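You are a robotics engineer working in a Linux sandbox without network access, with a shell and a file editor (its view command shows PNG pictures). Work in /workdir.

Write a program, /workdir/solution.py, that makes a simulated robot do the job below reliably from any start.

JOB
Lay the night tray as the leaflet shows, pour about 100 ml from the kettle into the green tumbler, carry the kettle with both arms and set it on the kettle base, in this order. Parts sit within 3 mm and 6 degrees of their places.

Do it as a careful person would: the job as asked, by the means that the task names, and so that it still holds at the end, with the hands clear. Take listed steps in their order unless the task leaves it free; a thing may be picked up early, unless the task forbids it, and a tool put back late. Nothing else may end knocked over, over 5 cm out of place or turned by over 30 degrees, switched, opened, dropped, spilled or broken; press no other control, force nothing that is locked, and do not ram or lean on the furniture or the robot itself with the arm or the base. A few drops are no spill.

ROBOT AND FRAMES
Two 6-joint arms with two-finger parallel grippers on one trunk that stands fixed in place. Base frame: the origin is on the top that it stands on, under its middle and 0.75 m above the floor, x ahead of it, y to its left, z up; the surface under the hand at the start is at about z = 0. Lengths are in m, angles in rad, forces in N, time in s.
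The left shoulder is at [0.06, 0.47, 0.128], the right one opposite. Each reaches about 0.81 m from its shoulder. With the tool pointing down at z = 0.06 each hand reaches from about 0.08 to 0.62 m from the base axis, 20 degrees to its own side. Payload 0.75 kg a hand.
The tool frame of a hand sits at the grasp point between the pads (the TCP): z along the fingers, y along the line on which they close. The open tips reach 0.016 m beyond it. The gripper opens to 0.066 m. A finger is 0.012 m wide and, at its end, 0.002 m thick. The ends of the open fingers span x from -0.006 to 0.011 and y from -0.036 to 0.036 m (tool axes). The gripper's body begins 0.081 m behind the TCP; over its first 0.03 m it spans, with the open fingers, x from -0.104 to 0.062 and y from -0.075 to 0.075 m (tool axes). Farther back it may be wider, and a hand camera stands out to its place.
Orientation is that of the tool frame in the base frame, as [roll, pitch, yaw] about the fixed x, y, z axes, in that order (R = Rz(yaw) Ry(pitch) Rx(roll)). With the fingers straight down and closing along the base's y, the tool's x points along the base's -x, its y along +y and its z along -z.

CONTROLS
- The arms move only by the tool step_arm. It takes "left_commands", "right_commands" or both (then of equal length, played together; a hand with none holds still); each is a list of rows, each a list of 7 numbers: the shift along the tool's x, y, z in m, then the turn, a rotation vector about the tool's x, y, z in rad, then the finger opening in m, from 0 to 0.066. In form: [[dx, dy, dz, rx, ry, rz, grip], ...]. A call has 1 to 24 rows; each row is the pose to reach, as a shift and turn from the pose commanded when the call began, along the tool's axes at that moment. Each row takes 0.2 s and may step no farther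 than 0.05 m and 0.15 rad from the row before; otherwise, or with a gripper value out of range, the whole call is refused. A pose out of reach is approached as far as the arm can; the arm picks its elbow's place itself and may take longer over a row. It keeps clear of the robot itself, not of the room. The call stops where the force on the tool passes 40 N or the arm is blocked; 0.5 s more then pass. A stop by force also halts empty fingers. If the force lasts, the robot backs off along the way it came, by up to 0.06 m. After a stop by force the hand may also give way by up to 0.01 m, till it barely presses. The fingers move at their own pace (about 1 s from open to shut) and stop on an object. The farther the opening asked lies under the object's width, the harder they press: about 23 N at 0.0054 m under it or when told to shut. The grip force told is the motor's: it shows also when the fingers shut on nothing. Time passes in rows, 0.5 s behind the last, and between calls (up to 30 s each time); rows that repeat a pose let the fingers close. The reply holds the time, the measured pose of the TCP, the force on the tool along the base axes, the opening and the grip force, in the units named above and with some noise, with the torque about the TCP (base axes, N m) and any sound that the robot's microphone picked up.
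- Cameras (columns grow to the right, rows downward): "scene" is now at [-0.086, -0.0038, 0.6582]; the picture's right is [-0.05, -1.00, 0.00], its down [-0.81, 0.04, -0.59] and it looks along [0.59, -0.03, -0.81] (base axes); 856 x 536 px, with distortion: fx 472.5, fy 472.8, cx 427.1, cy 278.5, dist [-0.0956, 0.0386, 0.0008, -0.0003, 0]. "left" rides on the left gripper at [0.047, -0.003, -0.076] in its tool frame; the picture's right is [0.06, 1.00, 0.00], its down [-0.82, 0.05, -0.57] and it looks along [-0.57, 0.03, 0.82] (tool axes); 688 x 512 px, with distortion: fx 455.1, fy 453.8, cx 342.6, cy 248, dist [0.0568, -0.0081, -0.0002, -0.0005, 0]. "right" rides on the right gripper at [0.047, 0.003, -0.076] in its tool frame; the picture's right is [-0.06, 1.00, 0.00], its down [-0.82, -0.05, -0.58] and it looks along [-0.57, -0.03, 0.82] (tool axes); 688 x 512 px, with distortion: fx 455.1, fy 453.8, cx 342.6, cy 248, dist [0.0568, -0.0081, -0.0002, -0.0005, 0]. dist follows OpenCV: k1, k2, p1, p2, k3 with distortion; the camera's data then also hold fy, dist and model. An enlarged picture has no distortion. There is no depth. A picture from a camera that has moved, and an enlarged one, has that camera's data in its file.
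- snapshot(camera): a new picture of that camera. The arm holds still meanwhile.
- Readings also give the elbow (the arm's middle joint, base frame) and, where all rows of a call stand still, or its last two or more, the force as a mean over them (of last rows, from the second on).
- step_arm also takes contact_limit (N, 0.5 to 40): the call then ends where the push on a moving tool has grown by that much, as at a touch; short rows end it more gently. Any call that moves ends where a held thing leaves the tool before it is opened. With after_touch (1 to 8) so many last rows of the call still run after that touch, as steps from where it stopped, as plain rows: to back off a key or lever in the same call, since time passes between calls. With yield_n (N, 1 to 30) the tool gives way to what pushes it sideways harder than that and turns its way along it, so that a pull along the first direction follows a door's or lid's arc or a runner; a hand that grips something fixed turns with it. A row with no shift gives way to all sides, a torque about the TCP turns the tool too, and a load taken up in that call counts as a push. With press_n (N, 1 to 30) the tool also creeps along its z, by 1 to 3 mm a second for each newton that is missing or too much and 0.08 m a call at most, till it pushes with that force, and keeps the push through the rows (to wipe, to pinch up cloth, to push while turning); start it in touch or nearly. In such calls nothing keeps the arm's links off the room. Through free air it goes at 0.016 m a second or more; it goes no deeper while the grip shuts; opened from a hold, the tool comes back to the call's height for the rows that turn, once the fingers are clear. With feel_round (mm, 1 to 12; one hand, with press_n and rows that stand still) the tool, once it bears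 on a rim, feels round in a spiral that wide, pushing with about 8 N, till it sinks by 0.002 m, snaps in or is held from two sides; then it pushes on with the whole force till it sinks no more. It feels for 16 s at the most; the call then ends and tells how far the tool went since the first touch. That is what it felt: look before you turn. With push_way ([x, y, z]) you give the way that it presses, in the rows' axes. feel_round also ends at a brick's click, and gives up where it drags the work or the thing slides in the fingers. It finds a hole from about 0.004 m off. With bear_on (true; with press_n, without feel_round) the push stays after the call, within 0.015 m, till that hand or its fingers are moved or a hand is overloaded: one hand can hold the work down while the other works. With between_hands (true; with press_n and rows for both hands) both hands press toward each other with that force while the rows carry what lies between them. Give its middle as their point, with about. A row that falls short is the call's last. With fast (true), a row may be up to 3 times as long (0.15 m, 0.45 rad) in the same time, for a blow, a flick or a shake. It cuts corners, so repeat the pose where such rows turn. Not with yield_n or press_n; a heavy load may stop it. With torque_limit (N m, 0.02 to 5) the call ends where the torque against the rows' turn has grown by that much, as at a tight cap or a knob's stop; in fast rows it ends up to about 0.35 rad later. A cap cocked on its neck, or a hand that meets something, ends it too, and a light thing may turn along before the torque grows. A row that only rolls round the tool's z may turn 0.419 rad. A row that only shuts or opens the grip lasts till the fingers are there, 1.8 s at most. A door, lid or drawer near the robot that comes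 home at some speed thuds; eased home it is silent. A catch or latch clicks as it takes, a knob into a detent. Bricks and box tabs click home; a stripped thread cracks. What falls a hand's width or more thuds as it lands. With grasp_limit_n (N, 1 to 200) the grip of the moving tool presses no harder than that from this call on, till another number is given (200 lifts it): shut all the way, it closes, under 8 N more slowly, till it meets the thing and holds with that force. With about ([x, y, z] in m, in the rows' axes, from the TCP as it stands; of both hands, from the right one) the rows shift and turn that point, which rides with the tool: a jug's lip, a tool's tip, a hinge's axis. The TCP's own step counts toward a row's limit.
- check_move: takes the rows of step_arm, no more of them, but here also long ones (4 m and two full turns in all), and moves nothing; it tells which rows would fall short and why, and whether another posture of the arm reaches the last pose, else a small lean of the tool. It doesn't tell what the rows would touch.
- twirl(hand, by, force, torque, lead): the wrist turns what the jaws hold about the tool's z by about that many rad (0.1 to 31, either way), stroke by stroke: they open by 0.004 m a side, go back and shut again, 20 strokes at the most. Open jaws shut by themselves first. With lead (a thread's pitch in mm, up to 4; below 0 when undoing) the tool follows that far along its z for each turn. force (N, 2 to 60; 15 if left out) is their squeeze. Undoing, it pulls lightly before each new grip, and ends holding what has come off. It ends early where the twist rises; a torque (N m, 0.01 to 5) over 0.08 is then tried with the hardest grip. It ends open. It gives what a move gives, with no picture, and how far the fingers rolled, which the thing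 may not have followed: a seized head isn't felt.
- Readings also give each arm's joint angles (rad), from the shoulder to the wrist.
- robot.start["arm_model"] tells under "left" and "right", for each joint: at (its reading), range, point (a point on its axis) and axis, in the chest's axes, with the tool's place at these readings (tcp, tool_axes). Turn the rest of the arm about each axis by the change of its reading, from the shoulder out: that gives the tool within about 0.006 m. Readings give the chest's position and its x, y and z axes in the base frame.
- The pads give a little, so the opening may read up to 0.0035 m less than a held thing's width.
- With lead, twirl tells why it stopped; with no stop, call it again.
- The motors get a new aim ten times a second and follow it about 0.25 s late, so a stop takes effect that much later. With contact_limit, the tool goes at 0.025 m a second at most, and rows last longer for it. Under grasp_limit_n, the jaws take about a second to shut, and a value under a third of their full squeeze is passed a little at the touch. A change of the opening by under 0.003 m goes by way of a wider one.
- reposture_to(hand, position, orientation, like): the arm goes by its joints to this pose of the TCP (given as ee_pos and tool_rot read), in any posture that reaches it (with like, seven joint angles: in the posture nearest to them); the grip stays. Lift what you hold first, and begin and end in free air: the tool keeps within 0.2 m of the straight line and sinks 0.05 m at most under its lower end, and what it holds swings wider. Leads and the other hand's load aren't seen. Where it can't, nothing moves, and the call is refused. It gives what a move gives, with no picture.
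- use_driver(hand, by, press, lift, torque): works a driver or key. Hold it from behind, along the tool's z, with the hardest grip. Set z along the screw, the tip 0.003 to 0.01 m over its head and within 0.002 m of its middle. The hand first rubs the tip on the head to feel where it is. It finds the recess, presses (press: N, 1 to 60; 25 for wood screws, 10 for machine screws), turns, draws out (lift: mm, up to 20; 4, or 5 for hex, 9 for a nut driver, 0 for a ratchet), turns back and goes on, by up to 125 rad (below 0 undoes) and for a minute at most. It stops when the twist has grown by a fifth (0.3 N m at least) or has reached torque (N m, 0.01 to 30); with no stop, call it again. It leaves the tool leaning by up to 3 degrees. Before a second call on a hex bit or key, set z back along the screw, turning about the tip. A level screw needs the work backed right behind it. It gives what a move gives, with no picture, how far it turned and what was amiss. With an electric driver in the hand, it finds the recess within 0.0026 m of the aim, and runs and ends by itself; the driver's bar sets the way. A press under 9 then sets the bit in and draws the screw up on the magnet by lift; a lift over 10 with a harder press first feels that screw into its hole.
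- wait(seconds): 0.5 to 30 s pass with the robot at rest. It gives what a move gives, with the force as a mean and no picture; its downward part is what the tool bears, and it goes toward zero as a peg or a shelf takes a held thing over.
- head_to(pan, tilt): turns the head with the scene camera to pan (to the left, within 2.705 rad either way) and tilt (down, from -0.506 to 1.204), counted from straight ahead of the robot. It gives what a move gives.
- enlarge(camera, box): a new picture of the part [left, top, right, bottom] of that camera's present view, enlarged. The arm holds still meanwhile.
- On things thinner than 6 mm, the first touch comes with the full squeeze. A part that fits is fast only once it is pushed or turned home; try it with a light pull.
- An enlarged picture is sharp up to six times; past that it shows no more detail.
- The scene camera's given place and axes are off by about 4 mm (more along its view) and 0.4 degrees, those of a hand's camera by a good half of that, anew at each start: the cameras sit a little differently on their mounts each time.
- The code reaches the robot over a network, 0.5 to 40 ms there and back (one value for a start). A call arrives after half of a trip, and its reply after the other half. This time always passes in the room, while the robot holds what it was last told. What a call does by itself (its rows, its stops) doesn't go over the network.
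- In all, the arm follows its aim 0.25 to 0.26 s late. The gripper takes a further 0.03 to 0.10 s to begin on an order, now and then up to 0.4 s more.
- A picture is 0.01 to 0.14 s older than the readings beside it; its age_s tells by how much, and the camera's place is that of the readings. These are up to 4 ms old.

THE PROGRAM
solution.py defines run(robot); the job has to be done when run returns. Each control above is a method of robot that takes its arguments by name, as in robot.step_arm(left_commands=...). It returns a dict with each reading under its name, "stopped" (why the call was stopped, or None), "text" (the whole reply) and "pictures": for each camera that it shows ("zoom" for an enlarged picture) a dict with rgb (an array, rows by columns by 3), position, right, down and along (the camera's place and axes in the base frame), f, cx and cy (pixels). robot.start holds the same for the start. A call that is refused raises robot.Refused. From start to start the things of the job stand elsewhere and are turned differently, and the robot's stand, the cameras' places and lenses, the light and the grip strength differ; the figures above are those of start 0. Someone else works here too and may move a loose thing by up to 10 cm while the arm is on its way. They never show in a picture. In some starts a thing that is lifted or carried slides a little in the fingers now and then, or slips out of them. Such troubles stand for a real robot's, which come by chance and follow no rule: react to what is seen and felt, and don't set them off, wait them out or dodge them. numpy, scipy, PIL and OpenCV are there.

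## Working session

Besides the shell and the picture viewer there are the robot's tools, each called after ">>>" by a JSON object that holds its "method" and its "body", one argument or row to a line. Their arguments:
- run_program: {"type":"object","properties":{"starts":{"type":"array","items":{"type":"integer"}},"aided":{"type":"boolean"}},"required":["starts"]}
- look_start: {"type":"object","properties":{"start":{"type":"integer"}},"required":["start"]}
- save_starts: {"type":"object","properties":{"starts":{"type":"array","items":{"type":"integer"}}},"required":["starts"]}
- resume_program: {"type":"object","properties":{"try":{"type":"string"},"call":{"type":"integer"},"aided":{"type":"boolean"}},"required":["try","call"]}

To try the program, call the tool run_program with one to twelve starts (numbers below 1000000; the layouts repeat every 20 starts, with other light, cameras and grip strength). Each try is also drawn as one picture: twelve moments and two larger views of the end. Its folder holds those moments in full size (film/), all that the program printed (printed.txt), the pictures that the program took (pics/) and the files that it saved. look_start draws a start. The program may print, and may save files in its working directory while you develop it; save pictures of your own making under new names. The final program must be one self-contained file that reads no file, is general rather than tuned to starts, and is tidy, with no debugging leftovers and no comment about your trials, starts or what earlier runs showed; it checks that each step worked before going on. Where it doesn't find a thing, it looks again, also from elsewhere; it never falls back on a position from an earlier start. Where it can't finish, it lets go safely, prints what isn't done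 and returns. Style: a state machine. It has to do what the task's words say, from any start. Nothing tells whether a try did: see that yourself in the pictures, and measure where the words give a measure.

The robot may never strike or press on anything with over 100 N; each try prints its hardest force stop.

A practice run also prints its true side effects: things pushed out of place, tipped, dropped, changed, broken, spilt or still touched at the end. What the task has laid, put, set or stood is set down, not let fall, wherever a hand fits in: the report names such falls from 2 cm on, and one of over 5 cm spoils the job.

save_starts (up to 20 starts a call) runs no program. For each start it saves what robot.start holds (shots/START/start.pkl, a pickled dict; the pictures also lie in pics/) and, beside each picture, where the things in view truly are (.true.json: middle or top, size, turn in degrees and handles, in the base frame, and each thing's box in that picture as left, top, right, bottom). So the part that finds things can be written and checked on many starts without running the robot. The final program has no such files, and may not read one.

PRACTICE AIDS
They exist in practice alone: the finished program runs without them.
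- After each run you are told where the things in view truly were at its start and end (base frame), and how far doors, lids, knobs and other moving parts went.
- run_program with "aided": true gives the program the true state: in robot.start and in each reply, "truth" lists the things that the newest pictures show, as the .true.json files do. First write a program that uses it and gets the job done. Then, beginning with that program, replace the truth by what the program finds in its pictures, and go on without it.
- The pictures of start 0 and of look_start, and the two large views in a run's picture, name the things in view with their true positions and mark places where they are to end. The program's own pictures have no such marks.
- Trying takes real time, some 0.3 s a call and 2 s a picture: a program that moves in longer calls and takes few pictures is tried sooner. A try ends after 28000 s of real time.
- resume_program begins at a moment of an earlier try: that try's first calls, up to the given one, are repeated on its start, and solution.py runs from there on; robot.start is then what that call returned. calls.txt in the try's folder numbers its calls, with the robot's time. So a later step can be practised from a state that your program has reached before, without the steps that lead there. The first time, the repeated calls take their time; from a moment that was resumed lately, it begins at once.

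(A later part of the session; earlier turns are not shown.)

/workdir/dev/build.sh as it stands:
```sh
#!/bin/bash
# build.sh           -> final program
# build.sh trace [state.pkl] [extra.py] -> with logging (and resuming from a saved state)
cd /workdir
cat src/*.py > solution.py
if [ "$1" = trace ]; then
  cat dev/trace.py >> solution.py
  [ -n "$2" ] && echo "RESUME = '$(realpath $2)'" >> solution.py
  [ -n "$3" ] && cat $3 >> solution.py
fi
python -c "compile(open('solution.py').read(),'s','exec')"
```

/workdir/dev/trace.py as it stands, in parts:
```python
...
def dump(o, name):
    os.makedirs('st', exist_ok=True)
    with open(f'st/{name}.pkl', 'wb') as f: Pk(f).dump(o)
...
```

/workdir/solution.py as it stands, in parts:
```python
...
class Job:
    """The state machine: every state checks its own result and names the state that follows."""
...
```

>>> {"method": "run_program", "body": {
  "starts": [105,106,109,110,112,115,117,118,128,131,137,139]
}}

```text
start 105: the program ran to its end; ended at 595 s after 427 calls; force stops 0; side effects: none; picture: runs/023_start105/film.png
truly, at the start (base frame, m): bamboo night tray middle [0.199, 0.016, 0.008], turned -97.0 degrees; green tumbler middle [0.031, -0.108, 0.055], turned -106.0 degrees; camomile tin middle [0.323, -0.443, 0.031], turned 77.0 degrees; mini honey jar middle [0.371, -0.111, 0.023], turned -129.0 degrees; card holder middle [0.284, -0.161, 0.023], turned 57.0 degrees; good night card middle [0.255, -0.37, 0.038], turned -90.0 degrees; kettle middle [0.432, 0.108, 0.108], turned -93.0 degrees; kettle base middle [0.434, 0.135, 0.012], turned -93.0 degrees; coiled cord middle [0.373, 0.591, 0.264]; spray trigger middle [0.39, 0.418, 0.167], turned to -0.0 degrees (shut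 0.0, open 20.0); kettle switch middle [0.428, 0.034, 0.197], turned to 0.0 degrees (shut 0.0, open 14.0); spray bottle middle [0.369, 0.408, 0.103], turned -154.0 degrees; red cloth middle [0.366, 0.514, 0.011], its own corners [[0.321, 0.45, 0.006], [0.303, 0.457, 0.007], [0.434, 0.487, 0.009], [0.447, 0.496, 0.006]], 44% lying open; tray middle [0.401, 0.485, 0.01], turned -81.0 degrees; glass middle [0.355, 0.294, 0.05], turned -70.0 degrees; kettle lid middle [0.434, 0.136, 0.192], turned to -0.0 degrees (shut 0.0, open 80.0)
truly, at the end (base frame, m): bamboo night tray middle [0.199, 0.016, 0.008], turned -97.0 degrees; green tumbler middle [0.209, 0.09, 0.06], turned 173.0 degrees; camomile tin middle [0.223, 0.006, 0.036], turned -7.0 degrees; mini honey jar middle [0.215, -0.071, 0.028], turned -32.0 degrees; card holder middle [0.158, -0.028, 0.02], turned 83.0 degrees; good night card middle [0.159, -0.028, 0.049], turned -97.0 degrees; kettle middle [0.43, 0.109, 0.108], turned -93.0 degrees; kettle base middle [0.434, 0.136, 0.012], turned -93.0 degrees; spray trigger middle [0.39, 0.418, 0.167], turned to -0.0 degrees (shut 0.0, open 20.0); coiled cord middle [0.373, 0.591, 0.264]; hair dryer middle [0.41, 0.574, 0.418], turned -89.0 degrees; spray bottle middle [0.369, 0.408, 0.103], turned -154.0 degrees; night board middle [0.214, -0.285, 0.011], turned -90.0 degrees; glass middle [0.355, 0.294, 0.05], turned -70.0 degrees; night tray leaflet middle [0.462, -0.425, 0.133], turned -90.0 degrees; kettle lid middle [0.432, 0.136, 0.192], turned to -0.0 degrees (shut 0.0, open 80.0)
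truly, parts that move: spray trigger turns from 0 (shut) to 20 (open) degrees: -0 at the start, -0 to -0 on the way, -0 at the end; kettle switch turns from 0 (shut) to 14 (open) degrees: 0 at the start, 0 to 0 on the way, 0 at the end; kettle lid turns from 0 (shut) to 80 (open) degrees: -0 at the start, -0 to -0 on the way, -0 at the end; kettle socket switch turns from 0 (shut) to 14 (open) degrees: 14 at the start, 14 to 14 on the way, 14 at the end
101 ml are in the tumbler

start 106: the program ran to its end; ended at 1054 s after 916 calls; force stops 0; side effects: none; picture: runs/023_start106/film.png
truly, at the start (base frame, m): bamboo night tray middle [0.264, 0.123, 0.008], turned -89.0 degrees; green tumbler middle [0.092, 0.093, 0.055], turned -42.0 degrees; camomile tin middle [0.201, -0.128, 0.039], turned 162.0 degrees; mini honey jar middle [0.242, -0.058, 0.031], turned -66.0 degrees; card holder middle [0.444, -0.052, 0.015], turned -43.0 degrees; good night card middle [0.305, -0.27, 0.038], turned -90.0 degrees; kettle middle [0.482, 0.208, 0.108], turned -93.0 degrees; kettle base middle [0.483, 0.235, 0.012], turned -93.0 degrees; kettle lid middle [0.484, 0.236, 0.192], turned to -0.0 degrees (shut 0.0, open 80.0); mug middle [0.26, -0.495, 0.043], turned -125.0 degrees; kettle switch middle [0.478, 0.134, 0.197], turned to 0.0 degrees (shut 0.0, open 14.0); mug middle [0.3, -0.635, 0.043], turned -140.0 degrees; night tray leaflet middle [0.512, -0.325, 0.133], turned -90.0 degrees; sugar pot middle [0.425, -0.595, 0.021], turned -90.0 degrees; still water bottle middle [0.535, -0.67, 0.107], turned -80.0 degrees; teaspoon middle [0.2, -0.695, 0.007], turned 94.0 degrees
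truly, at the end (base frame, m): bamboo night tray middle [0.265, 0.124, 0.008], turned -89.0 degrees; green tumbler middle [0.263, 0.198, 0.06], turned -24.0 degrees; camomile tin middle [0.289, 0.117, 0.036], turned -89.0 degrees; mini honey jar middle [0.292, 0.04, 0.028], turned -4.0 degrees; card holder middle [0.231, 0.073, 0.02], turned 91.0 degrees; good night card middle [0.231, 0.073, 0.049], turned -89.0 degrees; kettle middle [0.483, 0.209, 0.108], turned -92.0 degrees; kettle base middle [0.485, 0.238, 0.012], turned -92.0 degrees; mug middle [0.26, -0.495, 0.043], turned -125.0 degrees; kettle lid middle [0.484, 0.236, 0.192], turned to -0.0 degrees (shut 0.0, open 80.0); glass middle [0.405, 0.394, 0.05], turned -70.0 degrees; spray trigger middle [0.497, 0.525, 0.167], turned to -0.0 degrees (shut 0.0, open 20.0); night board middle [0.265, -0.185, 0.011], turned -90.0 degrees; coiled cord middle [0.423, 0.691, 0.264]; night tray leaflet middle [0.512, -0.325, 0.133], turned -90.0 degrees; kettle switch middle [0.48, 0.135, 0.197], turned to 0.0 degrees (shut 0.0, open 14.0)
truly, parts that move: kettle lid turns from 0 (shut) to 80 (open) degrees: -0 at the start, -0 to -0 on the way, -0 at the end; kettle switch turns from 0 (shut) to 14 (open) degrees: 0 at the start, 0 to 0 on the way, 0 at the end; spray trigger turns from 0 (shut) to 20 (open) degrees: -0 at the start, -0 to -0 on the way, -0 at the end; left desk drawer slides from 0 (shut) to 350 (open) mm: 0 at the start, 0 to 0 on the way, 0 at the end; middle desk drawer slides from 0 (shut) to 350 (open) mm: 0 at the start, 0 to 0 on the way, 0 at the end; kettle socket switch turns from 0 (shut) to 14 (open) degrees: 14 at the start, 14 to 14 on the way, 14 at the end
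105 ml are in the tumbler

start 109: the program ran to its end; ended at 574 s after 429 calls; force stops 0; side effects: none; picture: runs/023_start109/film.png
truly, at the start (base frame, m): bamboo night tray middle [0.26, 0.16, 0.008], turned -90.0 degrees; green tumbler middle [0.304, -0.026, 0.063], turned -169.0 degrees; camomile tin middle [0.464, 0.047, 0.031], turned 31.0 degrees; mini honey jar middle [0.157, 0.08, 0.023], turned 143.0 degrees; card holder middle [0.225, -0.22, 0.023], turned -90.0 degrees; good night card middle [0.305, -0.22, 0.038], turned -90.0 degrees; kettle middle [0.482, 0.258, 0.108], turned -93.0 degrees; kettle base middle [0.483, 0.285, 0.012], turned -93.0 degrees; kettle lid middle [0.484, 0.286, 0.192], turned to -0.0 degrees (shut 0.0, open 80.0); kettle switch middle [0.478, 0.184, 0.197], turned to 0.0 degrees (shut 0.0, open 14.0); mug middle [0.26, -0.445, 0.043], turned -125.0 degrees; lid middle [0.535, -0.62, 0.21], turned -80.0 degrees; mug middle [0.3, -0.585, 0.043], turned -140.0 degrees; sugar pot middle [0.425, -0.545, 0.021], turned -90.0 degrees; lid middle [0.53, -0.73, 0.21], turned -110.0 degrees; still water bottle middle [0.535, -0.62, 0.107], turned -80.0 degrees
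truly, at the end (base frame, m): bamboo night tray middle [0.261, 0.159, 0.008], turned -90.0 degrees; green tumbler middle [0.261, 0.233, 0.06], turned 177.0 degrees; camomile tin middle [0.286, 0.151, 0.036], turned 90.0 degrees; mini honey jar middle [0.288, 0.073, 0.028], turned 99.0 degrees; card holder middle [0.227, 0.11, 0.02], turned 90.0 degrees; good night card middle [0.227, 0.109, 0.049], turned -90.0 degrees; kettle middle [0.483, 0.259, 0.108], turned -96.0 degrees; kettle base middle [0.483, 0.286, 0.012], turned -93.0 degrees; mug middle [0.26, -0.445, 0.043], turned -125.0 degrees; kettle lid middle [0.486, 0.286, 0.192], turned to -0.0 degrees (shut 0.0, open 80.0); kettle switch middle [0.475, 0.185, 0.197], turned to 0.0 degrees (shut 0.0, open 14.0); glass middle [0.405, 0.444, 0.05], turned -70.0 degrees; mug middle [0.3, -0.585, 0.043], turned -140.0 degrees; night tray leaflet middle [0.512, -0.275, 0.133], turned -90.0 degrees; spray bottle middle [0.43, 0.589, 0.103], turned -162.0 degrees; night board middle [0.265, -0.135, 0.011], turned -90.0 degrees
truly, parts that move: kettle lid turns from 0 (shut) to 80 (open) degrees: -0 at the start, -0 to -0 on the way, -0 at the end; kettle switch turns from 0 (shut) to 14 (open) degrees: 0 at the start, 0 to 0 on the way, 0 at the end; spray trigger turns from 0 (shut) to 20 (open) degrees: -0 at the start, -0 to -0 on the way, -0 at the end; middle desk drawer slides from 0 (shut) to 350 (open) mm: 0 at the start, 0 to 0 on the way, 0 at the end; left desk drawer slides from 0 (shut) to 350 (open) mm: 0 at the start, 0 to 0 on the way, 0 at the end; kettle socket switch turns from 0 (shut) to 14 (open) degrees: 14 at the start, 14 to 14 on the way, 14 at the end
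101 ml are in the tumbler

start 110: the program ran to its end; ended at 595 s after 444 calls; force stops 0; side effects: none; picture: runs/023_start110/film.png
truly, at the start (base frame, m): bamboo night tray middle [0.17, 0.076, 0.008], turned -109.0 degrees; green tumbler middle [0.051, -0.202, 0.055], turned -20.0 degrees; camomile tin middle [0.322, -0.188, 0.031], turned -82.0 degrees; mini honey jar middle [0.358, -0.112, 0.023], turned -104.0 degrees; card holder middle [0.319, -0.292, 0.018], turned -54.0 degrees; good night card middle [0.255, -0.32, 0.038], turned -90.0 degrees; kettle middle [0.432, 0.158, 0.108], turned -93.0 degrees; kettle base middle [0.433, 0.185, 0.012], turned -93.0 degrees; coiled cord middle [0.373, 0.641, 0.264]; spray trigger middle [0.414, 0.488, 0.167], turned to -0.0 degrees (shut 0.0, open 20.0); hair dryer middle [0.41, 0.624, 0.418], turned -89.0 degrees; spray bottle middle [0.393, 0.479, 0.103], turned -158.0 degrees; night tray leaflet middle [0.462, -0.377, 0.133], turned -90.0 degrees; mug middle [0.21, -0.545, 0.043], turned -125.0 degrees; glass middle [0.355, 0.344, 0.05], turned -70.0 degrees; lid middle [0.485, -0.72, 0.21], turned -80.0 degrees
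truly, at the end (base frame, m): bamboo night tray middle [0.17, 0.073, 0.008], turned -109.0 degrees; green tumbler middle [0.195, 0.143, 0.06], turned -94.0 degrees; camomile tin middle [0.19, 0.058, 0.036], turned -19.0 degrees; mini honey jar middle [0.166, -0.015, 0.028], turned -32.0 degrees; card holder middle [0.121, 0.038, 0.02], turned -109.0 degrees; good night card middle [0.12, 0.037, 0.049], turned -109.0 degrees; kettle middle [0.434, 0.159, 0.108], turned -92.0 degrees; kettle base middle [0.434, 0.186, 0.012], turned -93.0 degrees; spray trigger middle [0.414, 0.488, 0.167], turned to -0.0 degrees (shut 0.0, open 20.0); coiled cord middle [0.373, 0.641, 0.264]; kettle lid middle [0.435, 0.186, 0.192], turned to -0.0 degrees (shut 0.0, open 80.0); glass middle [0.355, 0.344, 0.05], turned -70.0 degrees; mug middle [0.21, -0.545, 0.043], turned -125.0 degrees; night tray leaflet middle [0.462, -0.377, 0.133], turned -90.0 degrees; spray bottle middle [0.393, 0.479, 0.103], turned -158.0 degrees; night board middle [0.215, -0.235, 0.011], turned -90.0 degrees
truly, parts that move: spray trigger turns from 0 (shut) to 20 (open) degrees: -0 at the start, -0 to -0 on the way, -0 at the end; kettle lid turns from 0 (shut) to 80 (open) degrees: -0 at the start, -0 to -0 on the way, -0 at the end; kettle switch turns from 0 (shut) to 14 (open) degrees: 0 at the start, 0 to 0 on the way, 0 at the end; kettle socket switch turns from 0 (shut) to 14 (open) degrees: 14 at the start, 14 to 14 on the way, 14 at the end
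103 ml are in the tumbler

start 112: the program ran to its end; ended at 585 s after 454 calls; force stops 0; side effects: none; picture: runs/023_start112/film.png
truly, at the start (base frame, m): bamboo night tray middle [0.26, 0.06, 0.008], turned -90.0 degrees; green tumbler middle [0.152, -0.045, 0.055], turned -1.0 degrees; camomile tin middle [0.464, -0.023, 0.031], turned 113.0 degrees; mini honey jar middle [0.365, -0.163, 0.023], turned 147.0 degrees; card holder middle [0.089, -0.166, 0.015], turned 41.0 degrees; good night card middle [0.305, -0.32, 0.038], turned -90.0 degrees; kettle middle [0.482, 0.158, 0.108], turned -93.0 degrees; kettle base middle [0.483, 0.185, 0.012], turned -93.0 degrees; kettle switch middle [0.478, 0.084, 0.197], turned to 0.0 degrees (shut 0.0, open 14.0); kettle lid middle [0.484, 0.186, 0.192], turned to -0.0 degrees (shut 0.0, open 80.0); mug middle [0.26, -0.545, 0.043], turned -125.0 degrees; night tray leaflet middle [0.512, -0.375, 0.133], turned -90.0 degrees; mug middle [0.3, -0.685, 0.043], turned -140.0 degrees; lid middle [0.535, -0.72, 0.21], turned -80.0 degrees; sugar pot middle [0.425, -0.645, 0.021], turned -90.0 degrees; night board middle [0.265, -0.235, 0.011], turned -90.0 degrees
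truly, at the end (base frame, m): bamboo night tray middle [0.259, 0.058, 0.008], turned -90.0 degrees; green tumbler middle [0.258, 0.132, 0.06], turned 47.0 degrees; camomile tin middle [0.282, 0.05, 0.036], turned 90.0 degrees; mini honey jar middle [0.284, -0.027, 0.028], turned -89.0 degrees; card holder middle [0.223, 0.009, 0.02], turned -90.0 degrees; good night card middle [0.224, 0.007, 0.049], turned -90.0 degrees; kettle middle [0.484, 0.16, 0.108], turned -92.0 degrees; kettle base middle [0.484, 0.186, 0.012], turned -93.0 degrees; mug middle [0.26, -0.545, 0.043], turned -125.0 degrees; coiled cord middle [0.423, 0.641, 0.264]; glass middle [0.405, 0.344, 0.05], turned -70.0 degrees; kettle lid middle [0.485, 0.188, 0.192], turned to -0.0 degrees (shut 0.0, open 80.0); night board middle [0.265, -0.235, 0.011], turned -90.0 degrees; spray trigger middle [0.526, 0.489, 0.167], turned to -0.0 degrees (shut 0.0, open 20.0); night tray leaflet middle [0.512, -0.375, 0.133], turned -90.0 degrees; hair dryer middle [0.46, 0.624, 0.418], turned -89.0 degrees
truly, parts that move: kettle switch turns from 0 (shut) to 14 (open) degrees: 0 at the start, 0 to 0 on the way, 0 at the end; kettle lid turns from 0 (shut) to 80 (open) degrees: -0 at the start, -0 to -0 on the way, -0 at the end; spray trigger turns from 0 (shut) to 20 (open) degrees: -0 at the start, -0 to -0 on the way, -0 at the end; left desk drawer slides from 0 (shut) to 350 (open) mm: 0 at the start, 0 to 0 on the way, 0 at the end; middle desk drawer slides from 0 (shut) to 350 (open) mm: 0 at the start, 0 to 0 on the way, 0 at the end; kettle socket switch turns from 0 (shut) to 14 (open) degrees: 14 at the start, 14 to 14 on the way, 14 at the end
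71 ml are in the tumbler
101 ml are in the tumbler
return_kettle: the kettle has slid in the hands

start 115: the program ran to its end; ended at 627 s after 459 calls; force stops 0; side effects: none; picture: runs/023_start115/film.png
truly, at the start (base frame, m): bamboo night tray middle [0.249, 0.075, 0.008], turned -85.0 degrees; green tumbler middle [0.275, -0.113, 0.063], turned -105.0 degrees; camomile tin middle [0.366, -0.239, 0.035], turned -166.0 degrees; mini honey jar middle [0.161, -0.096, 0.023], turned -110.0 degrees; card holder middle [0.082, -0.202, 0.015], turned -90.0 degrees; good night card middle [0.305, -0.32, 0.038], turned -90.0 degrees; kettle middle [0.482, 0.158, 0.108], turned -93.0 degrees; kettle base middle [0.483, 0.185, 0.012], turned -93.0 degrees; spray trigger middle [0.434, 0.486, 0.167], turned to -0.0 degrees (shut 0.0, open 20.0); coiled cord middle [0.423, 0.641, 0.264]; hair dryer middle [0.46, 0.624, 0.418], turned -89.0 degrees; spray bottle middle [0.413, 0.478, 0.103], turned -161.0 degrees; mug middle [0.26, -0.545, 0.043], turned -125.0 degrees; night tray leaflet middle [0.512, -0.375, 0.133], turned -90.0 degrees; glass middle [0.405, 0.344, 0.05], turned -70.0 degrees; mug middle [0.3, -0.685, 0.043], turned -140.0 degrees
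truly, at the end (base frame, m): bamboo night tray middle [0.248, 0.073, 0.008], turned -86.0 degrees; green tumbler middle [0.242, 0.147, 0.06], turned 172.0 degrees; camomile tin middle [0.273, 0.068, 0.036], turned -176.0 degrees; mini honey jar middle [0.281, -0.009, 0.028], turned 59.0 degrees; card holder middle [0.217, 0.021, 0.02], turned -85.0 degrees; good night card middle [0.218, 0.021, 0.049], turned -85.0 degrees; kettle middle [0.482, 0.159, 0.108], turned -92.0 degrees; kettle base middle [0.484, 0.186, 0.012], turned -93.0 degrees; spray trigger middle [0.434, 0.486, 0.167], turned to -0.0 degrees (shut 0.0, open 20.0); mug middle [0.26, -0.545, 0.043], turned -125.0 degrees; coiled cord middle [0.423, 0.641, 0.264]; glass middle [0.405, 0.344, 0.05], turned -70.0 degrees; spray bottle middle [0.413, 0.478, 0.103], turned -161.0 degrees; kettle lid middle [0.483, 0.187, 0.192], turned to -0.0 degrees (shut 0.0, open 80.0); night board middle [0.265, -0.235, 0.011], turned -90.0 degrees; hair dryer middle [0.46, 0.624, 0.418], turned -89.0 degrees
truly, parts that move: spray trigger turns from 0 (shut) to 20 (open) degrees: -0 at the start, -0 to -0 on the way, -0 at the end; kettle lid turns from 0 (shut) to 80 (open) degrees: -0 at the start, -0 to -0 on the way, -0 at the end; kettle switch turns from 0 (shut) to 14 (open) degrees: 0 at the start, 0 to 0 on the way, 0 at the end; middle desk drawer slides from 0 (shut) to 350 (open) mm: 0 at the start, 0 to 0 on the way, 0 at the end; left desk drawer slides from 0 (shut) to 350 (open) mm: 0 at the start, 0 to 0 on the way, 0 at the end; kettle socket switch turns from 0 (shut) to 14 (open) degrees: 14 at the start, 14 to 14 on the way, 14 at the end
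carry: stopped in row 8 (left hand): the held thing left the tool; the commanded pose is now the measured one
97 ml are in the tumbler

start 117: the program ran to its end; ended at 647 s after 465 calls; force stops 0; side effects: none; picture: runs/023_start117/film.png
truly, at the start (base frame, m): bamboo night tray middle [0.26, 0.16, 0.008], turned -90.0 degrees; green tumbler middle [0.131, 0.12, 0.055], turned -68.0 degrees; camomile tin middle [0.101, 0.015, 0.031], turned 152.0 degrees; mini honey jar middle [0.379, -0.059, 0.02], turned 89.0 degrees; card holder middle [0.387, -0.258, 0.015], turned -90.0 degrees; good night card middle [0.305, -0.22, 0.038], turned -90.0 degrees; kettle middle [0.482, 0.258, 0.108], turned -93.0 degrees; kettle base middle [0.483, 0.285, 0.012], turned -93.0 degrees; kettle switch middle [0.478, 0.184, 0.197], turned to 0.0 degrees (shut 0.0, open 14.0); kettle lid middle [0.484, 0.286, 0.192], turned to -0.0 degrees (shut 0.0, open 80.0); mug middle [0.26, -0.445, 0.043], turned -125.0 degrees; lid middle [0.535, -0.62, 0.21], turned -80.0 degrees; mug middle [0.3, -0.585, 0.043], turned -140.0 degrees; sugar pot middle [0.425, -0.545, 0.021], turned -90.0 degrees; lid middle [0.53, -0.73, 0.21], turned -110.0 degrees; still water bottle middle [0.535, -0.62, 0.107], turned -80.0 degrees
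truly, at the end (base frame, m): bamboo night tray middle [0.26, 0.163, 0.008], turned -90.0 degrees; green tumbler middle [0.259, 0.238, 0.06], turned -53.0 degrees; camomile tin middle [0.285, 0.154, 0.036], turned -180.0 degrees; mini honey jar middle [0.285, 0.077, 0.028], turned -161.0 degrees; card holder middle [0.226, 0.113, 0.02], turned 90.0 degrees; good night card middle [0.226, 0.113, 0.049], turned -90.0 degrees; kettle middle [0.483, 0.259, 0.108], turned -94.0 degrees; kettle base middle [0.484, 0.286, 0.012], turned -93.0 degrees; mug middle [0.26, -0.445, 0.043], turned -125.0 degrees; kettle lid middle [0.485, 0.286, 0.192], turned to -0.0 degrees (shut 0.0, open 80.0); glass middle [0.405, 0.444, 0.05], turned -70.0 degrees; kettle switch middle [0.478, 0.185, 0.197], turned to 0.0 degrees (shut 0.0, open 14.0); mug middle [0.3, -0.585, 0.043], turned -140.0 degrees; night tray leaflet middle [0.512, -0.275, 0.133], turned -90.0 degrees; spray trigger middle [0.522, 0.589, 0.167], turned to -0.0 degrees (shut 0.0, open 20.0); night board middle [0.265, -0.135, 0.011], turned -90.0 degrees
truly, parts that move: kettle switch turns from 0 (shut) to 14 (open) degrees: 0 at the start, 0 to 0 on the way, 0 at the end; kettle lid turns from 0 (shut) to 80 (open) degrees: -0 at the start, -0 to -0 on the way, -0 at the end; spray trigger turns from 0 (shut) to 20 (open) degrees: -0 at the start, -0 to -0 on the way, -0 at the end; middle desk drawer slides from 0 (shut) to 350 (open) mm: 0 at the start, 0 to 0 on the way, 0 at the end; left desk drawer slides from 0 (shut) to 350 (open) mm: 0 at the start, 0 to 0 on the way, 0 at the end; kettle socket switch turns from 0 (shut) to 14 (open) degrees: 14 at the start, 14 to 14 on the way, 14 at the end
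101 ml are in the tumbler

start 118: the program ran to its end; ended at 619 s after 472 calls; force stops 0; side effects: none; picture: runs/023_start118/film.png
truly, at the start (base frame, m): bamboo night tray middle [0.228, 0.171, 0.008], turned -77.0 degrees; green tumbler middle [0.268, -0.103, 0.063], turned 112.0 degrees; camomile tin middle [0.37, -0.029, 0.035], turned -135.0 degrees; mini honey jar middle [0.109, -0.032, 0.023], turned 33.0 degrees; card holder middle [0.201, -0.062, 0.023], turned -86.0 degrees; good night card middle [0.305, -0.22, 0.038], turned -90.0 degrees; kettle middle [0.482, 0.258, 0.108], turned -93.0 degrees; kettle base middle [0.483, 0.285, 0.012], turned -93.0 degrees; kettle lid middle [0.484, 0.286, 0.192], turned to -0.0 degrees (shut 0.0, open 80.0); kettle switch middle [0.478, 0.184, 0.197], turned to 0.0 degrees (shut 0.0, open 14.0); mug middle [0.26, -0.445, 0.043], turned -125.0 degrees; lid middle [0.535, -0.62, 0.21], turned -80.0 degrees; mug middle [0.3, -0.585, 0.043], turned -140.0 degrees; sugar pot middle [0.425, -0.545, 0.021], turned -90.0 degrees; lid middle [0.53, -0.73, 0.21], turned -110.0 degrees; still water bottle middle [0.535, -0.62, 0.107], turned -80.0 degrees
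truly, at the end (base frame, m): bamboo night tray middle [0.229, 0.17, 0.008], turned -77.0 degrees; green tumbler middle [0.213, 0.242, 0.06], turned 102.0 degrees; camomile tin middle [0.255, 0.167, 0.036], turned -77.0 degrees; mini honey jar middle [0.274, 0.093, 0.028], turned 33.0 degrees; card holder middle [0.207, 0.114, 0.02], turned 103.0 degrees; good night card middle [0.207, 0.114, 0.049], turned -77.0 degrees; kettle middle [0.484, 0.258, 0.108], turned -95.0 degrees; kettle base middle [0.484, 0.286, 0.012], turned -93.0 degrees; mug middle [0.26, -0.445, 0.043], turned -125.0 degrees; kettle lid middle [0.486, 0.285, 0.192], turned to -0.0 degrees (shut 0.0, open 80.0); kettle switch middle [0.477, 0.184, 0.197], turned to 0.0 degrees (shut 0.0, open 14.0); glass middle [0.405, 0.444, 0.05], turned -70.0 degrees; mug middle [0.3, -0.585, 0.043], turned -140.0 degrees; night tray leaflet middle [0.512, -0.275, 0.133], turned -90.0 degrees; night board middle [0.265, -0.135, 0.011], turned -90.0 degrees; teaspoon middle [0.2, -0.645, 0.007], turned 94.0 degrees
truly, parts that move: kettle lid turns from 0 (shut) to 80 (open) degrees: -0 at the start, -0 to -0 on the way, -0 at the end; kettle switch turns from 0 (shut) to 14 (open) degrees: 0 at the start, 0 to 0 on the way, 0 at the end; spray trigger turns from 0 (shut) to 20 (open) degrees: -0 at the start, -0 to -0 on the way, -0 at the end; kettle socket switch turns from 0 (shut) to 14 (open) degrees: 14 at the start, 14 to 14 on the way, 14 at the end
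101 ml are in the tumbler

start 128: the program ran to its end; ended at 449 s after 280 calls; force stops 0; side effects: none; picture: runs/023_start128/film.png
truly, at the start (base frame, m): bamboo night tray middle [0.27, 0.121, 0.008], turned -94.0 degrees; green tumbler middle [0.434, -0.079, 0.028], turned -86.0 degrees; camomile tin middle [0.37, -0.185, 0.031], turned 92.0 degrees; mini honey jar middle [0.24, -0.129, 0.031], turned -85.0 degrees; card holder middle [0.362, -0.389, 0.015], turned 20.0 degrees; good night card middle [0.305, -0.27, 0.038], turned -90.0 degrees; kettle middle [0.482, 0.208, 0.108], turned -93.0 degrees; kettle base middle [0.483, 0.235, 0.012], turned -93.0 degrees; kettle switch middle [0.478, 0.134, 0.197], turned to 0.0 degrees (shut 0.0, open 14.0); mug middle [0.26, -0.495, 0.043], turned -125.0 degrees; kettle lid middle [0.484, 0.236, 0.192], turned to -0.0 degrees (shut 0.0, open 80.0); lid middle [0.535, -0.67, 0.21], turned -80.0 degrees; mug middle [0.3, -0.635, 0.043], turned -140.0 degrees; night tray leaflet middle [0.512, -0.325, 0.133], turned -90.0 degrees; sugar pot middle [0.425, -0.595, 0.021], turned -90.0 degrees; still water bottle middle [0.535, -0.67, 0.107], turned -80.0 degrees
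truly, at the end (base frame, m): bamboo night tray middle [0.27, 0.118, 0.008], turned -94.0 degrees; green tumbler middle [0.434, -0.079, 0.028], turned -86.0 degrees; camomile tin middle [0.293, 0.109, 0.036], turned 176.0 degrees; mini honey jar middle [0.29, 0.032, 0.028], turned -32.0 degrees; card holder middle [0.231, 0.071, 0.02], turned -94.0 degrees; good night card middle [0.233, 0.069, 0.049], turned -94.0 degrees; kettle middle [0.482, 0.208, 0.108], turned -93.0 degrees; kettle base middle [0.483, 0.235, 0.012], turned -93.0 degrees; mug middle [0.26, -0.495, 0.043], turned -125.0 degrees; kettle lid middle [0.484, 0.236, 0.192], turned to -0.0 degrees (shut 0.0, open 80.0); glass middle [0.405, 0.394, 0.05], turned -70.0 degrees; spray trigger middle [0.501, 0.531, 0.167], turned to -0.0 degrees (shut 0.0, open 20.0); coiled cord middle [0.423, 0.691, 0.264]; night board middle [0.265, -0.185, 0.011], turned -90.0 degrees; night tray leaflet middle [0.512, -0.325, 0.133], turned -90.0 degrees; kettle switch middle [0.478, 0.134, 0.197], turned to 0.0 degrees (shut 0.0, open 14.0)
truly, parts that move: kettle switch turns from 0 (shut) to 14 (open) degrees: 0 at the start, 0 to 0 on the way, 0 at the end; kettle lid turns from 0 (shut) to 80 (open) degrees: -0 at the start, -0 to -0 on the way, -0 at the end; spray trigger turns from 0 (shut) to 20 (open) degrees: -0 at the start, -0 to -0 on the way, -0 at the end; left desk drawer slides from 0 (shut) to 350 (open) mm: 0 at the start, 0 to 0 on the way, 0 at the end; middle desk drawer slides from 0 (shut) to 350 (open) mm: 0 at the start, 0 to 0 on the way, 0 at the end
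choose: no way to take the tumbler
choose: no way to take the tumbler
choose: no way to take the tumbler
choose: no way to take the tumbler
choose: no way to take the tumbler
choose: no way to take the tumbler
choose: no way to take the tumbler
choose: no way to take the tumbler
choose: no way to take the tumbler
choose: no way to take the tumbler
choose: no way to take the tumbler
Not done: laying the tumbler, pouring 100 ml, carrying the kettle and setting it on its base

start 131: the program ran to its end; ended at 329 s after 94 calls; force stops 0; side effects: none; picture: runs/023_start131/film.png
truly, at the start (base frame, m): bamboo night tray middle [0.22, 0.145, 0.008], turned -5.0 degrees; green tumbler middle [0.436, -0.135, 0.027], turned -78.0 degrees; camomile tin middle [0.267, -0.124, 0.039], turned -123.0 degrees; mini honey jar middle [0.153, -0.194, 0.023], turned 107.0 degrees; card holder middle [0.172, -0.123, 0.02], turned 174.0 degrees; good night card middle [0.305, -0.32, 0.038], turned -90.0 degrees; kettle middle [0.482, 0.158, 0.108], turned -93.0 degrees; kettle base middle [0.483, 0.185, 0.012], turned -93.0 degrees; kettle lid middle [0.484, 0.186, 0.192], turned to -0.0 degrees (shut 0.0, open 80.0); kettle switch middle [0.478, 0.084, 0.197], turned to 0.0 degrees (shut 0.0, open 14.0); mug middle [0.26, -0.545, 0.043], turned -125.0 degrees; night tray leaflet middle [0.512, -0.375, 0.133], turned -90.0 degrees; mug middle [0.3, -0.685, 0.043], turned -140.0 degrees; lid middle [0.535, -0.72, 0.21], turned -80.0 degrees; sugar pot middle [0.425, -0.645, 0.021], turned -90.0 degrees; glass middle [0.405, 0.344, 0.05], turned -70.0 degrees
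truly, at the end (base frame, m): bamboo night tray middle [0.22, 0.145, 0.008], turned -5.0 degrees; green tumbler middle [0.436, -0.135, 0.027], turned -78.0 degrees; camomile tin middle [0.267, -0.124, 0.039], turned -123.0 degrees; mini honey jar middle [0.153, -0.194, 0.023], turned 107.0 degrees; card holder middle [0.172, -0.123, 0.02], turned 174.0 degrees; good night card middle [0.305, -0.32, 0.038], turned -90.0 degrees; kettle middle [0.482, 0.158, 0.108], turned -93.0 degrees; kettle base middle [0.483, 0.185, 0.012], turned -93.0 degrees; spray trigger middle [0.463, 0.478, 0.167], turned to -0.0 degrees (shut 0.0, open 20.0); mug middle [0.26, -0.545, 0.043], turned -125.0 degrees; coiled cord middle [0.423, 0.641, 0.264]; glass middle [0.405, 0.344, 0.05], turned -70.0 degrees; kettle lid middle [0.484, 0.186, 0.192], turned to -0.0 degrees (shut 0.0, open 80.0); night board middle [0.265, -0.235, 0.011], turned -90.0 degrees; spray bottle middle [0.44, 0.474, 0.103], turned -170.0 degrees; night tray leaflet middle [0.512, -0.375, 0.133], turned -90.0 degrees
truly, parts that move: kettle lid turns from 0 (shut) to 80 (open) degrees: -0 at the start, -0 to -0 on the way, -0 at the end; kettle switch turns from 0 (shut) to 14 (open) degrees: 0 at the start, 0 to 0 on the way, 0 at the end; spray trigger turns from 0 (shut) to 20 (open) degrees: -0 at the start, -0 to -0 on the way, -0 at the end
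choose: no way to take the card holder
choose: no way to take the card holder
choose: no way to take the card holder
choose: no way to take the card holder
choose: no way to take the card holder
choose: no way to take the card holder
choose: no way to take the card holder
choose: no way to take the card holder
choose: no way to take the card holder
choose: no way to take the card holder
Not done: laying the card holder, laying the card, laying the tin, laying the honey jar, laying the tumbler, pouring 100 ml, carrying the kettle and setting it on its base

start 137: the program ran to its end; ended at 611 s after 443 calls; force stops 0; side effects: none; picture: runs/023_start137/film.png
truly, at the start (base frame, m): bamboo night tray middle [0.26, 0.16, 0.008], turned -90.0 degrees; green tumbler middle [0.131, 0.12, 0.055], turned -68.0 degrees; camomile tin middle [0.101, 0.015, 0.031], turned 152.0 degrees; mini honey jar middle [0.379, -0.059, 0.02], turned 89.0 degrees; card holder middle [0.387, -0.258, 0.015], turned -90.0 degrees; good night card middle [0.305, -0.22, 0.038], turned -90.0 degrees; kettle middle [0.482, 0.258, 0.108], turned -93.0 degrees; kettle base middle [0.483, 0.285, 0.012], turned -93.0 degrees; kettle lid middle [0.484, 0.286, 0.192], turned to -0.0 degrees (shut 0.0, open 80.0); kettle switch middle [0.478, 0.184, 0.197], turned to 0.0 degrees (shut 0.0, open 14.0); mug middle [0.26, -0.445, 0.043], turned -125.0 degrees; lid middle [0.535, -0.62, 0.21], turned -80.0 degrees; mug middle [0.3, -0.585, 0.043], turned -140.0 degrees; sugar pot middle [0.425, -0.545, 0.021], turned -90.0 degrees; still water bottle middle [0.535, -0.62, 0.107], turned -80.0 degrees; night tray leaflet middle [0.512, -0.275, 0.133], turned -90.0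 degrees
truly, at the end (base frame, m): bamboo night tray middle [0.26, 0.162, 0.008], turned -90.0 degrees; green tumbler middle [0.259, 0.236, 0.06], turned -49.0 degrees; camomile tin middle [0.284, 0.154, 0.036], turned 180.0 degrees; mini honey jar middle [0.286, 0.077, 0.028], turned -174.0 degrees; card holder middle [0.226, 0.112, 0.02], turned 90.0 degrees; good night card middle [0.225, 0.111, 0.049], turned -90.0 degrees; kettle middle [0.479, 0.259, 0.108], turned -95.0 degrees; kettle base middle [0.484, 0.286, 0.012], turned -93.0 degrees; mug middle [0.26, -0.445, 0.043], turned -125.0 degrees; kettle lid middle [0.481, 0.286, 0.192], turned to -0.0 degrees (shut 0.0, open 80.0); kettle switch middle [0.472, 0.185, 0.197], turned to 0.0 degrees (shut 0.0, open 14.0); glass middle [0.405, 0.444, 0.05], turned -70.0 degrees; mug middle [0.3, -0.585, 0.043], turned -140.0 degrees; night tray leaflet middle [0.512, -0.275, 0.133], turned -90.0 degrees; spray trigger middle [0.522, 0.589, 0.167], turned to -0.0 degrees (shut 0.0, open 20.0); night board middle [0.265, -0.135, 0.011], turned -90.0 degrees
truly, parts that move: kettle lid turns from 0 (shut) to 80 (open) degrees: -0 at the start, -0 to -0 on the way, -0 at the end; kettle switch turns from 0 (shut) to 14 (open) degrees: 0 at the start, 0 to 0 on the way, 0 at the end; spray trigger turns from 0 (shut) to 20 (open) degrees: -0 at the start, -0 to -0 on the way, -0 at the end; wall socket switch turns from 0 (shut) to 14 (open) degrees: 0 at the start, 0 to 0 on the way, 0 at the end; kettle socket switch turns from 0 (shut) to 14 (open) degrees: 14 at the start, 14 to 14 on the way, 14 at the end
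93 ml are in the tumbler

start 139: the program ran to its end; ended at 731 s after 507 calls; force stops 0; side effects: none; picture: runs/023_start139/film.png
truly, at the start (base frame, m): bamboo night tray middle [0.225, 0.111, 0.008], turned -102.0 degrees; green tumbler middle [0.265, -0.09, 0.063], turned -90.0 degrees; camomile tin middle [0.388, -0.107, 0.022], turned 133.0 degrees; mini honey jar middle [0.365, -0.06, 0.023], turned -43.0 degrees; card holder middle [0.347, -0.365, 0.015], turned 95.0 degrees; good night card middle [0.305, -0.27, 0.038], turned -90.0 degrees; kettle middle [0.482, 0.208, 0.108], turned -93.0 degrees; kettle base middle [0.483, 0.235, 0.012], turned -93.0 degrees; spray trigger middle [0.431, 0.516, 0.167], turned to -0.0 degrees (shut 0.0, open 20.0); coiled cord middle [0.423, 0.691, 0.264]; mug middle [0.26, -0.495, 0.043], turned -125.0 degrees; spray bottle middle [0.411, 0.507, 0.103], turned -156.0 degrees; glass middle [0.405, 0.394, 0.05], turned -70.0 degrees; lid middle [0.535, -0.67, 0.21], turned -80.0 degrees; mug middle [0.3, -0.635, 0.043], turned -140.0 degrees; kettle lid middle [0.484, 0.236, 0.192], turned to -0.0 degrees (shut 0.0, open 80.0)
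truly, at the end (base frame, m): bamboo night tray middle [0.225, 0.111, 0.008], turned -102.0 degrees; green tumbler middle [0.239, 0.183, 0.06], turned -93.0 degrees; camomile tin middle [0.247, 0.098, 0.036], turned -102.0 degrees; mini honey jar middle [0.232, 0.022, 0.028], turned -164.0 degrees; card holder middle [0.179, 0.07, 0.02], turned 78.0 degrees; good night card middle [0.181, 0.068, 0.049], turned -102.0 degrees; kettle middle [0.481, 0.209, 0.108], turned -94.0 degrees; kettle base middle [0.484, 0.236, 0.012], turned -93.0 degrees; spray trigger middle [0.431, 0.516, 0.167], turned to -0.0 degrees (shut 0.0, open 20.0); mug middle [0.26, -0.495, 0.043], turned -125.0 degrees; kettle lid middle [0.483, 0.236, 0.192], turned to -0.0 degrees (shut 0.0, open 80.0); glass middle [0.405, 0.394, 0.05], turned -70.0 degrees; spray bottle middle [0.411, 0.507, 0.103], turned -156.0 degrees; kettle switch middle [0.476, 0.134, 0.197], turned to 0.0 degrees (shut 0.0, open 14.0); night tray leaflet middle [0.512, -0.325, 0.133], turned -90.0 degrees; night board middle [0.264, -0.186, 0.011], turned -90.0 degrees
truly, parts that move: spray trigger turns from 0 (shut) to 20 (open) degrees: -0 at the start, -0 to -0 on the way, -0 at the end; kettle lid turns from 0 (shut) to 80 (open) degrees: -0 at the start, -0 to -0 on the way, -0 at the end; kettle switch turns from 0 (shut) to 14 (open) degrees: 0 at the start, 0 to 0 on the way, 0 at the end; left desk drawer slides from 0 (shut) to 350 (open) mm: 0 at the start, 0 to 0 on the way, 0 at the end; middle desk drawer slides from 0 (shut) to 350 (open) mm: 0 at the start, 0 to 0 on the way, 0 at the end; kettle socket switch turns from 0 (shut) to 14 (open) degrees: 14 at the start, 14 to 14 on the way, 14 at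 the end
109 ml are in the tumbler
```

```bash
cd /workdir
cat > dev/x_stop.py <<'EOF'
_choose = Job.choose
def _choose2(s):
    try: return _choose(s)
    except Trouble as e:
        dump(('CHOOSE', s), 'zfail'); raise RuntimeError('stop: ' + str(e))
Job.choose = _choose2
EOF
dev/build.sh trace "" dev/x_stop.py; tail -8 solution.py
```

```text
    finally:
        pickle.dump(px.calls, open('calls.pkl', 'wb')); note(f"END clock{px.clock:.0f} real{time.time() - TR['t0']:.0f} cpu{time.process_time():.0f}")
_choose = Job.choose
def _choose2(s):
    try: return _choose(s)
    except Trouble as e:
        dump(('CHOOSE', s), 'zfail'); raise RuntimeError('stop: ' + str(e))
Job.choose = _choose2
```

>>> {"method": "run_program", "body": {
  "starts": [128,131],
  "aided": true
}}

```text
start 128: the program ran to its end; ended at 684 s after 522 calls; force stops 0; side effects: none; picture: runs/024_start128/film.png
truly, at the start (base frame, m): bamboo night tray middle [0.27, 0.121, 0.008], turned -94.0 degrees; green tumbler middle [0.434, -0.079, 0.028], turned -86.0 degrees; camomile tin middle [0.37, -0.185, 0.031], turned 92.0 degrees; mini honey jar middle [0.24, -0.129, 0.031], turned -85.0 degrees; card holder middle [0.362, -0.389, 0.015], turned 20.0 degrees; good night card middle [0.305, -0.27, 0.038], turned -90.0 degrees; kettle middle [0.482, 0.208, 0.108], turned -93.0 degrees; kettle base middle [0.483, 0.235, 0.012], turned -93.0 degrees; kettle switch middle [0.478, 0.134, 0.197], turned to 0.0 degrees (shut 0.0, open 14.0); mug middle [0.26, -0.495, 0.043], turned -125.0 degrees; kettle lid middle [0.484, 0.236, 0.192], turned to -0.0 degrees (shut 0.0, open 80.0); lid middle [0.535, -0.67, 0.21], turned -80.0 degrees; mug middle [0.3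, -0.635, 0.043], turned -140.0 degrees; night tray leaflet middle [0.512, -0.325, 0.133], turned -90.0 degrees; sugar pot middle [0.425, -0.595, 0.021], turned -90.0 degrees; still water bottle middle [0.535, -0.67, 0.107], turned -80.0 degrees
truly, at the end (base frame, m): bamboo night tray middle [0.27, 0.121, 0.008], turned -94.0 degrees; green tumbler middle [0.274, 0.197, 0.06], turned -72.0 degrees; camomile tin middle [0.293, 0.111, 0.036], turned 176.0 degrees; mini honey jar middle [0.289, 0.035, 0.028], turned -26.0 degrees; card holder middle [0.231, 0.075, 0.02], turned 86.0 degrees; good night card middle [0.232, 0.074, 0.049], turned -94.0 degrees; kettle middle [0.482, 0.209, 0.108], turned -90.0 degrees; kettle base middle [0.484, 0.236, 0.012], turned -93.0 degrees; mug middle [0.26, -0.495, 0.043], turned -125.0 degrees; kettle lid middle [0.482, 0.237, 0.192], turned to -0.0 degrees (shut 0.0, open 80.0); glass middle [0.405, 0.394, 0.05], turned -70.0 degrees; spray trigger middle [0.501, 0.531, 0.167], turned to -0.0 degrees (shut 0.0, open 20.0); coiled cord middle [0.423, 0.691, 0.264]; night board middle [0.265, -0.185, 0.011], turned -90.0 degrees; night tray leaflet middle [0.512, -0.325, 0.133], turned -90.0 degrees; kettle switch middle [0.482, 0.135, 0.197], turned to 0.0 degrees (shut 0.0, open 14.0)
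truly, parts that move: kettle switch turns from 0 (shut) to 14 (open) degrees: 0 at the start, 0 to 0 on the way, 0 at the end; kettle lid turns from 0 (shut) to 80 (open) degrees: -0 at the start, -0 to -0 on the way, -0 at the end; spray trigger turns from 0 (shut) to 20 (open) degrees: -0 at the start, -0 to -0 on the way, -0 at the end; left desk drawer slides from 0 (shut) to 350 (open) mm: 0 at the start, 0 to 0 on the way, 0 at the end; middle desk drawer slides from 0 (shut) to 350 (open) mm: 0 at the start, 0 to 0 on the way, 0 at the end; kettle socket switch turns from 0 (shut) to 14 (open) degrees: 14 at the start, 14 to 14 on the way, 14 at the end
95 ml are in the tumbler

start 131: the program ran to its end; ended at 137 s after 69 calls; force stops 0; side effects: none; picture: runs/024_start131/film.png
truly, at the start (base frame, m): bamboo night tray middle [0.22, 0.145, 0.008], turned -5.0 degrees; green tumbler middle [0.436, -0.135, 0.027], turned -78.0 degrees; camomile tin middle [0.267, -0.124, 0.039], turned -123.0 degrees; mini honey jar middle [0.153, -0.194, 0.023], turned 107.0 degrees; card holder middle [0.172, -0.123, 0.02], turned 174.0 degrees; good night card middle [0.305, -0.32, 0.038], turned -90.0 degrees; kettle middle [0.482, 0.158, 0.108], turned -93.0 degrees; kettle base middle [0.483, 0.185, 0.012], turned -93.0 degrees; kettle lid middle [0.484, 0.186, 0.192], turned to -0.0 degrees (shut 0.0, open 80.0); kettle switch middle [0.478, 0.084, 0.197], turned to 0.0 degrees (shut 0.0, open 14.0); mug middle [0.26, -0.545, 0.043], turned -125.0 degrees; night tray leaflet middle [0.512, -0.375, 0.133], turned -90.0 degrees; mug middle [0.3, -0.685, 0.043], turned -140.0 degrees; lid middle [0.535, -0.72, 0.21], turned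 -80.0 degrees; sugar pot middle [0.425, -0.645, 0.021], turned -90.0 degrees; glass middle [0.405, 0.344, 0.05], turned -70.0 degrees
truly, at the end (base frame, m): bamboo night tray middle [0.22, 0.145, 0.008], turned -5.0 degrees; green tumbler middle [0.436, -0.135, 0.027], turned -78.0 degrees; camomile tin middle [0.267, -0.124, 0.039], turned -123.0 degrees; mini honey jar middle [0.153, -0.194, 0.023], turned 107.0 degrees; card holder middle [0.172, -0.123, 0.02], turned 174.0 degrees; good night card middle [0.305, -0.32, 0.038], turned -90.0 degrees; kettle middle [0.482, 0.158, 0.108], turned -93.0 degrees; kettle base middle [0.483, 0.185, 0.012], turned -93.0 degrees; spray trigger middle [0.463, 0.478, 0.167], turned to -0.0 degrees (shut 0.0, open 20.0); mug middle [0.26, -0.545, 0.043], turned -125.0 degrees; coiled cord middle [0.423, 0.641, 0.264]; glass middle [0.405, 0.344, 0.05], turned -70.0 degrees; kettle lid middle [0.484, 0.186, 0.192], turned to -0.0 degrees (shut 0.0, open 80.0); night board middle [0.265, -0.235, 0.011], turned -90.0 degrees; spray bottle middle [0.44, 0.474, 0.103], turned -170.0 degrees; night tray leaflet middle [0.512, -0.375, 0.133], turned -90.0 degrees
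truly, parts that move: kettle lid turns from 0 (shut) to 80 (open) degrees: -0 at the start, -0 to -0 on the way, -0 at the end; kettle switch turns from 0 (shut) to 14 (open) degrees: 0 at the start, 0 to 0 on the way, 0 at the end; spray trigger turns from 0 (shut) to 20 (open) degrees: -0 at the start, -0 to -0 on the way, -0 at the end
ath>.Trouble: no way to take the card holder

During handling of the above exception, another exception occurred:

Traceback (most recent call last):
  File "solution.py", line 2500, in run
    job.run()
    ~~~~~~~^^
  File "solution.py", line 1764, in run
    self.state = getattr(self, self.state.name.lower())()
                 ~~~~~~~~~~~~~~~~~~~~~~~~~~~~~~~~~~~~~~^^
  File "solution.py", line 2488, in wrapped
    try: return f(s)
                ~^^^
  File "solution.py", line 2509, in _choose2
    dump(('CHOOSE', s), 'zfail'); raise RuntimeError('stop: ' + str(e))
                                  ^^^^^^^^^^^^^^^^^^^^^^^^^^^^^^^^^^^^^
RuntimeError: stop: no way to take the card holder
```

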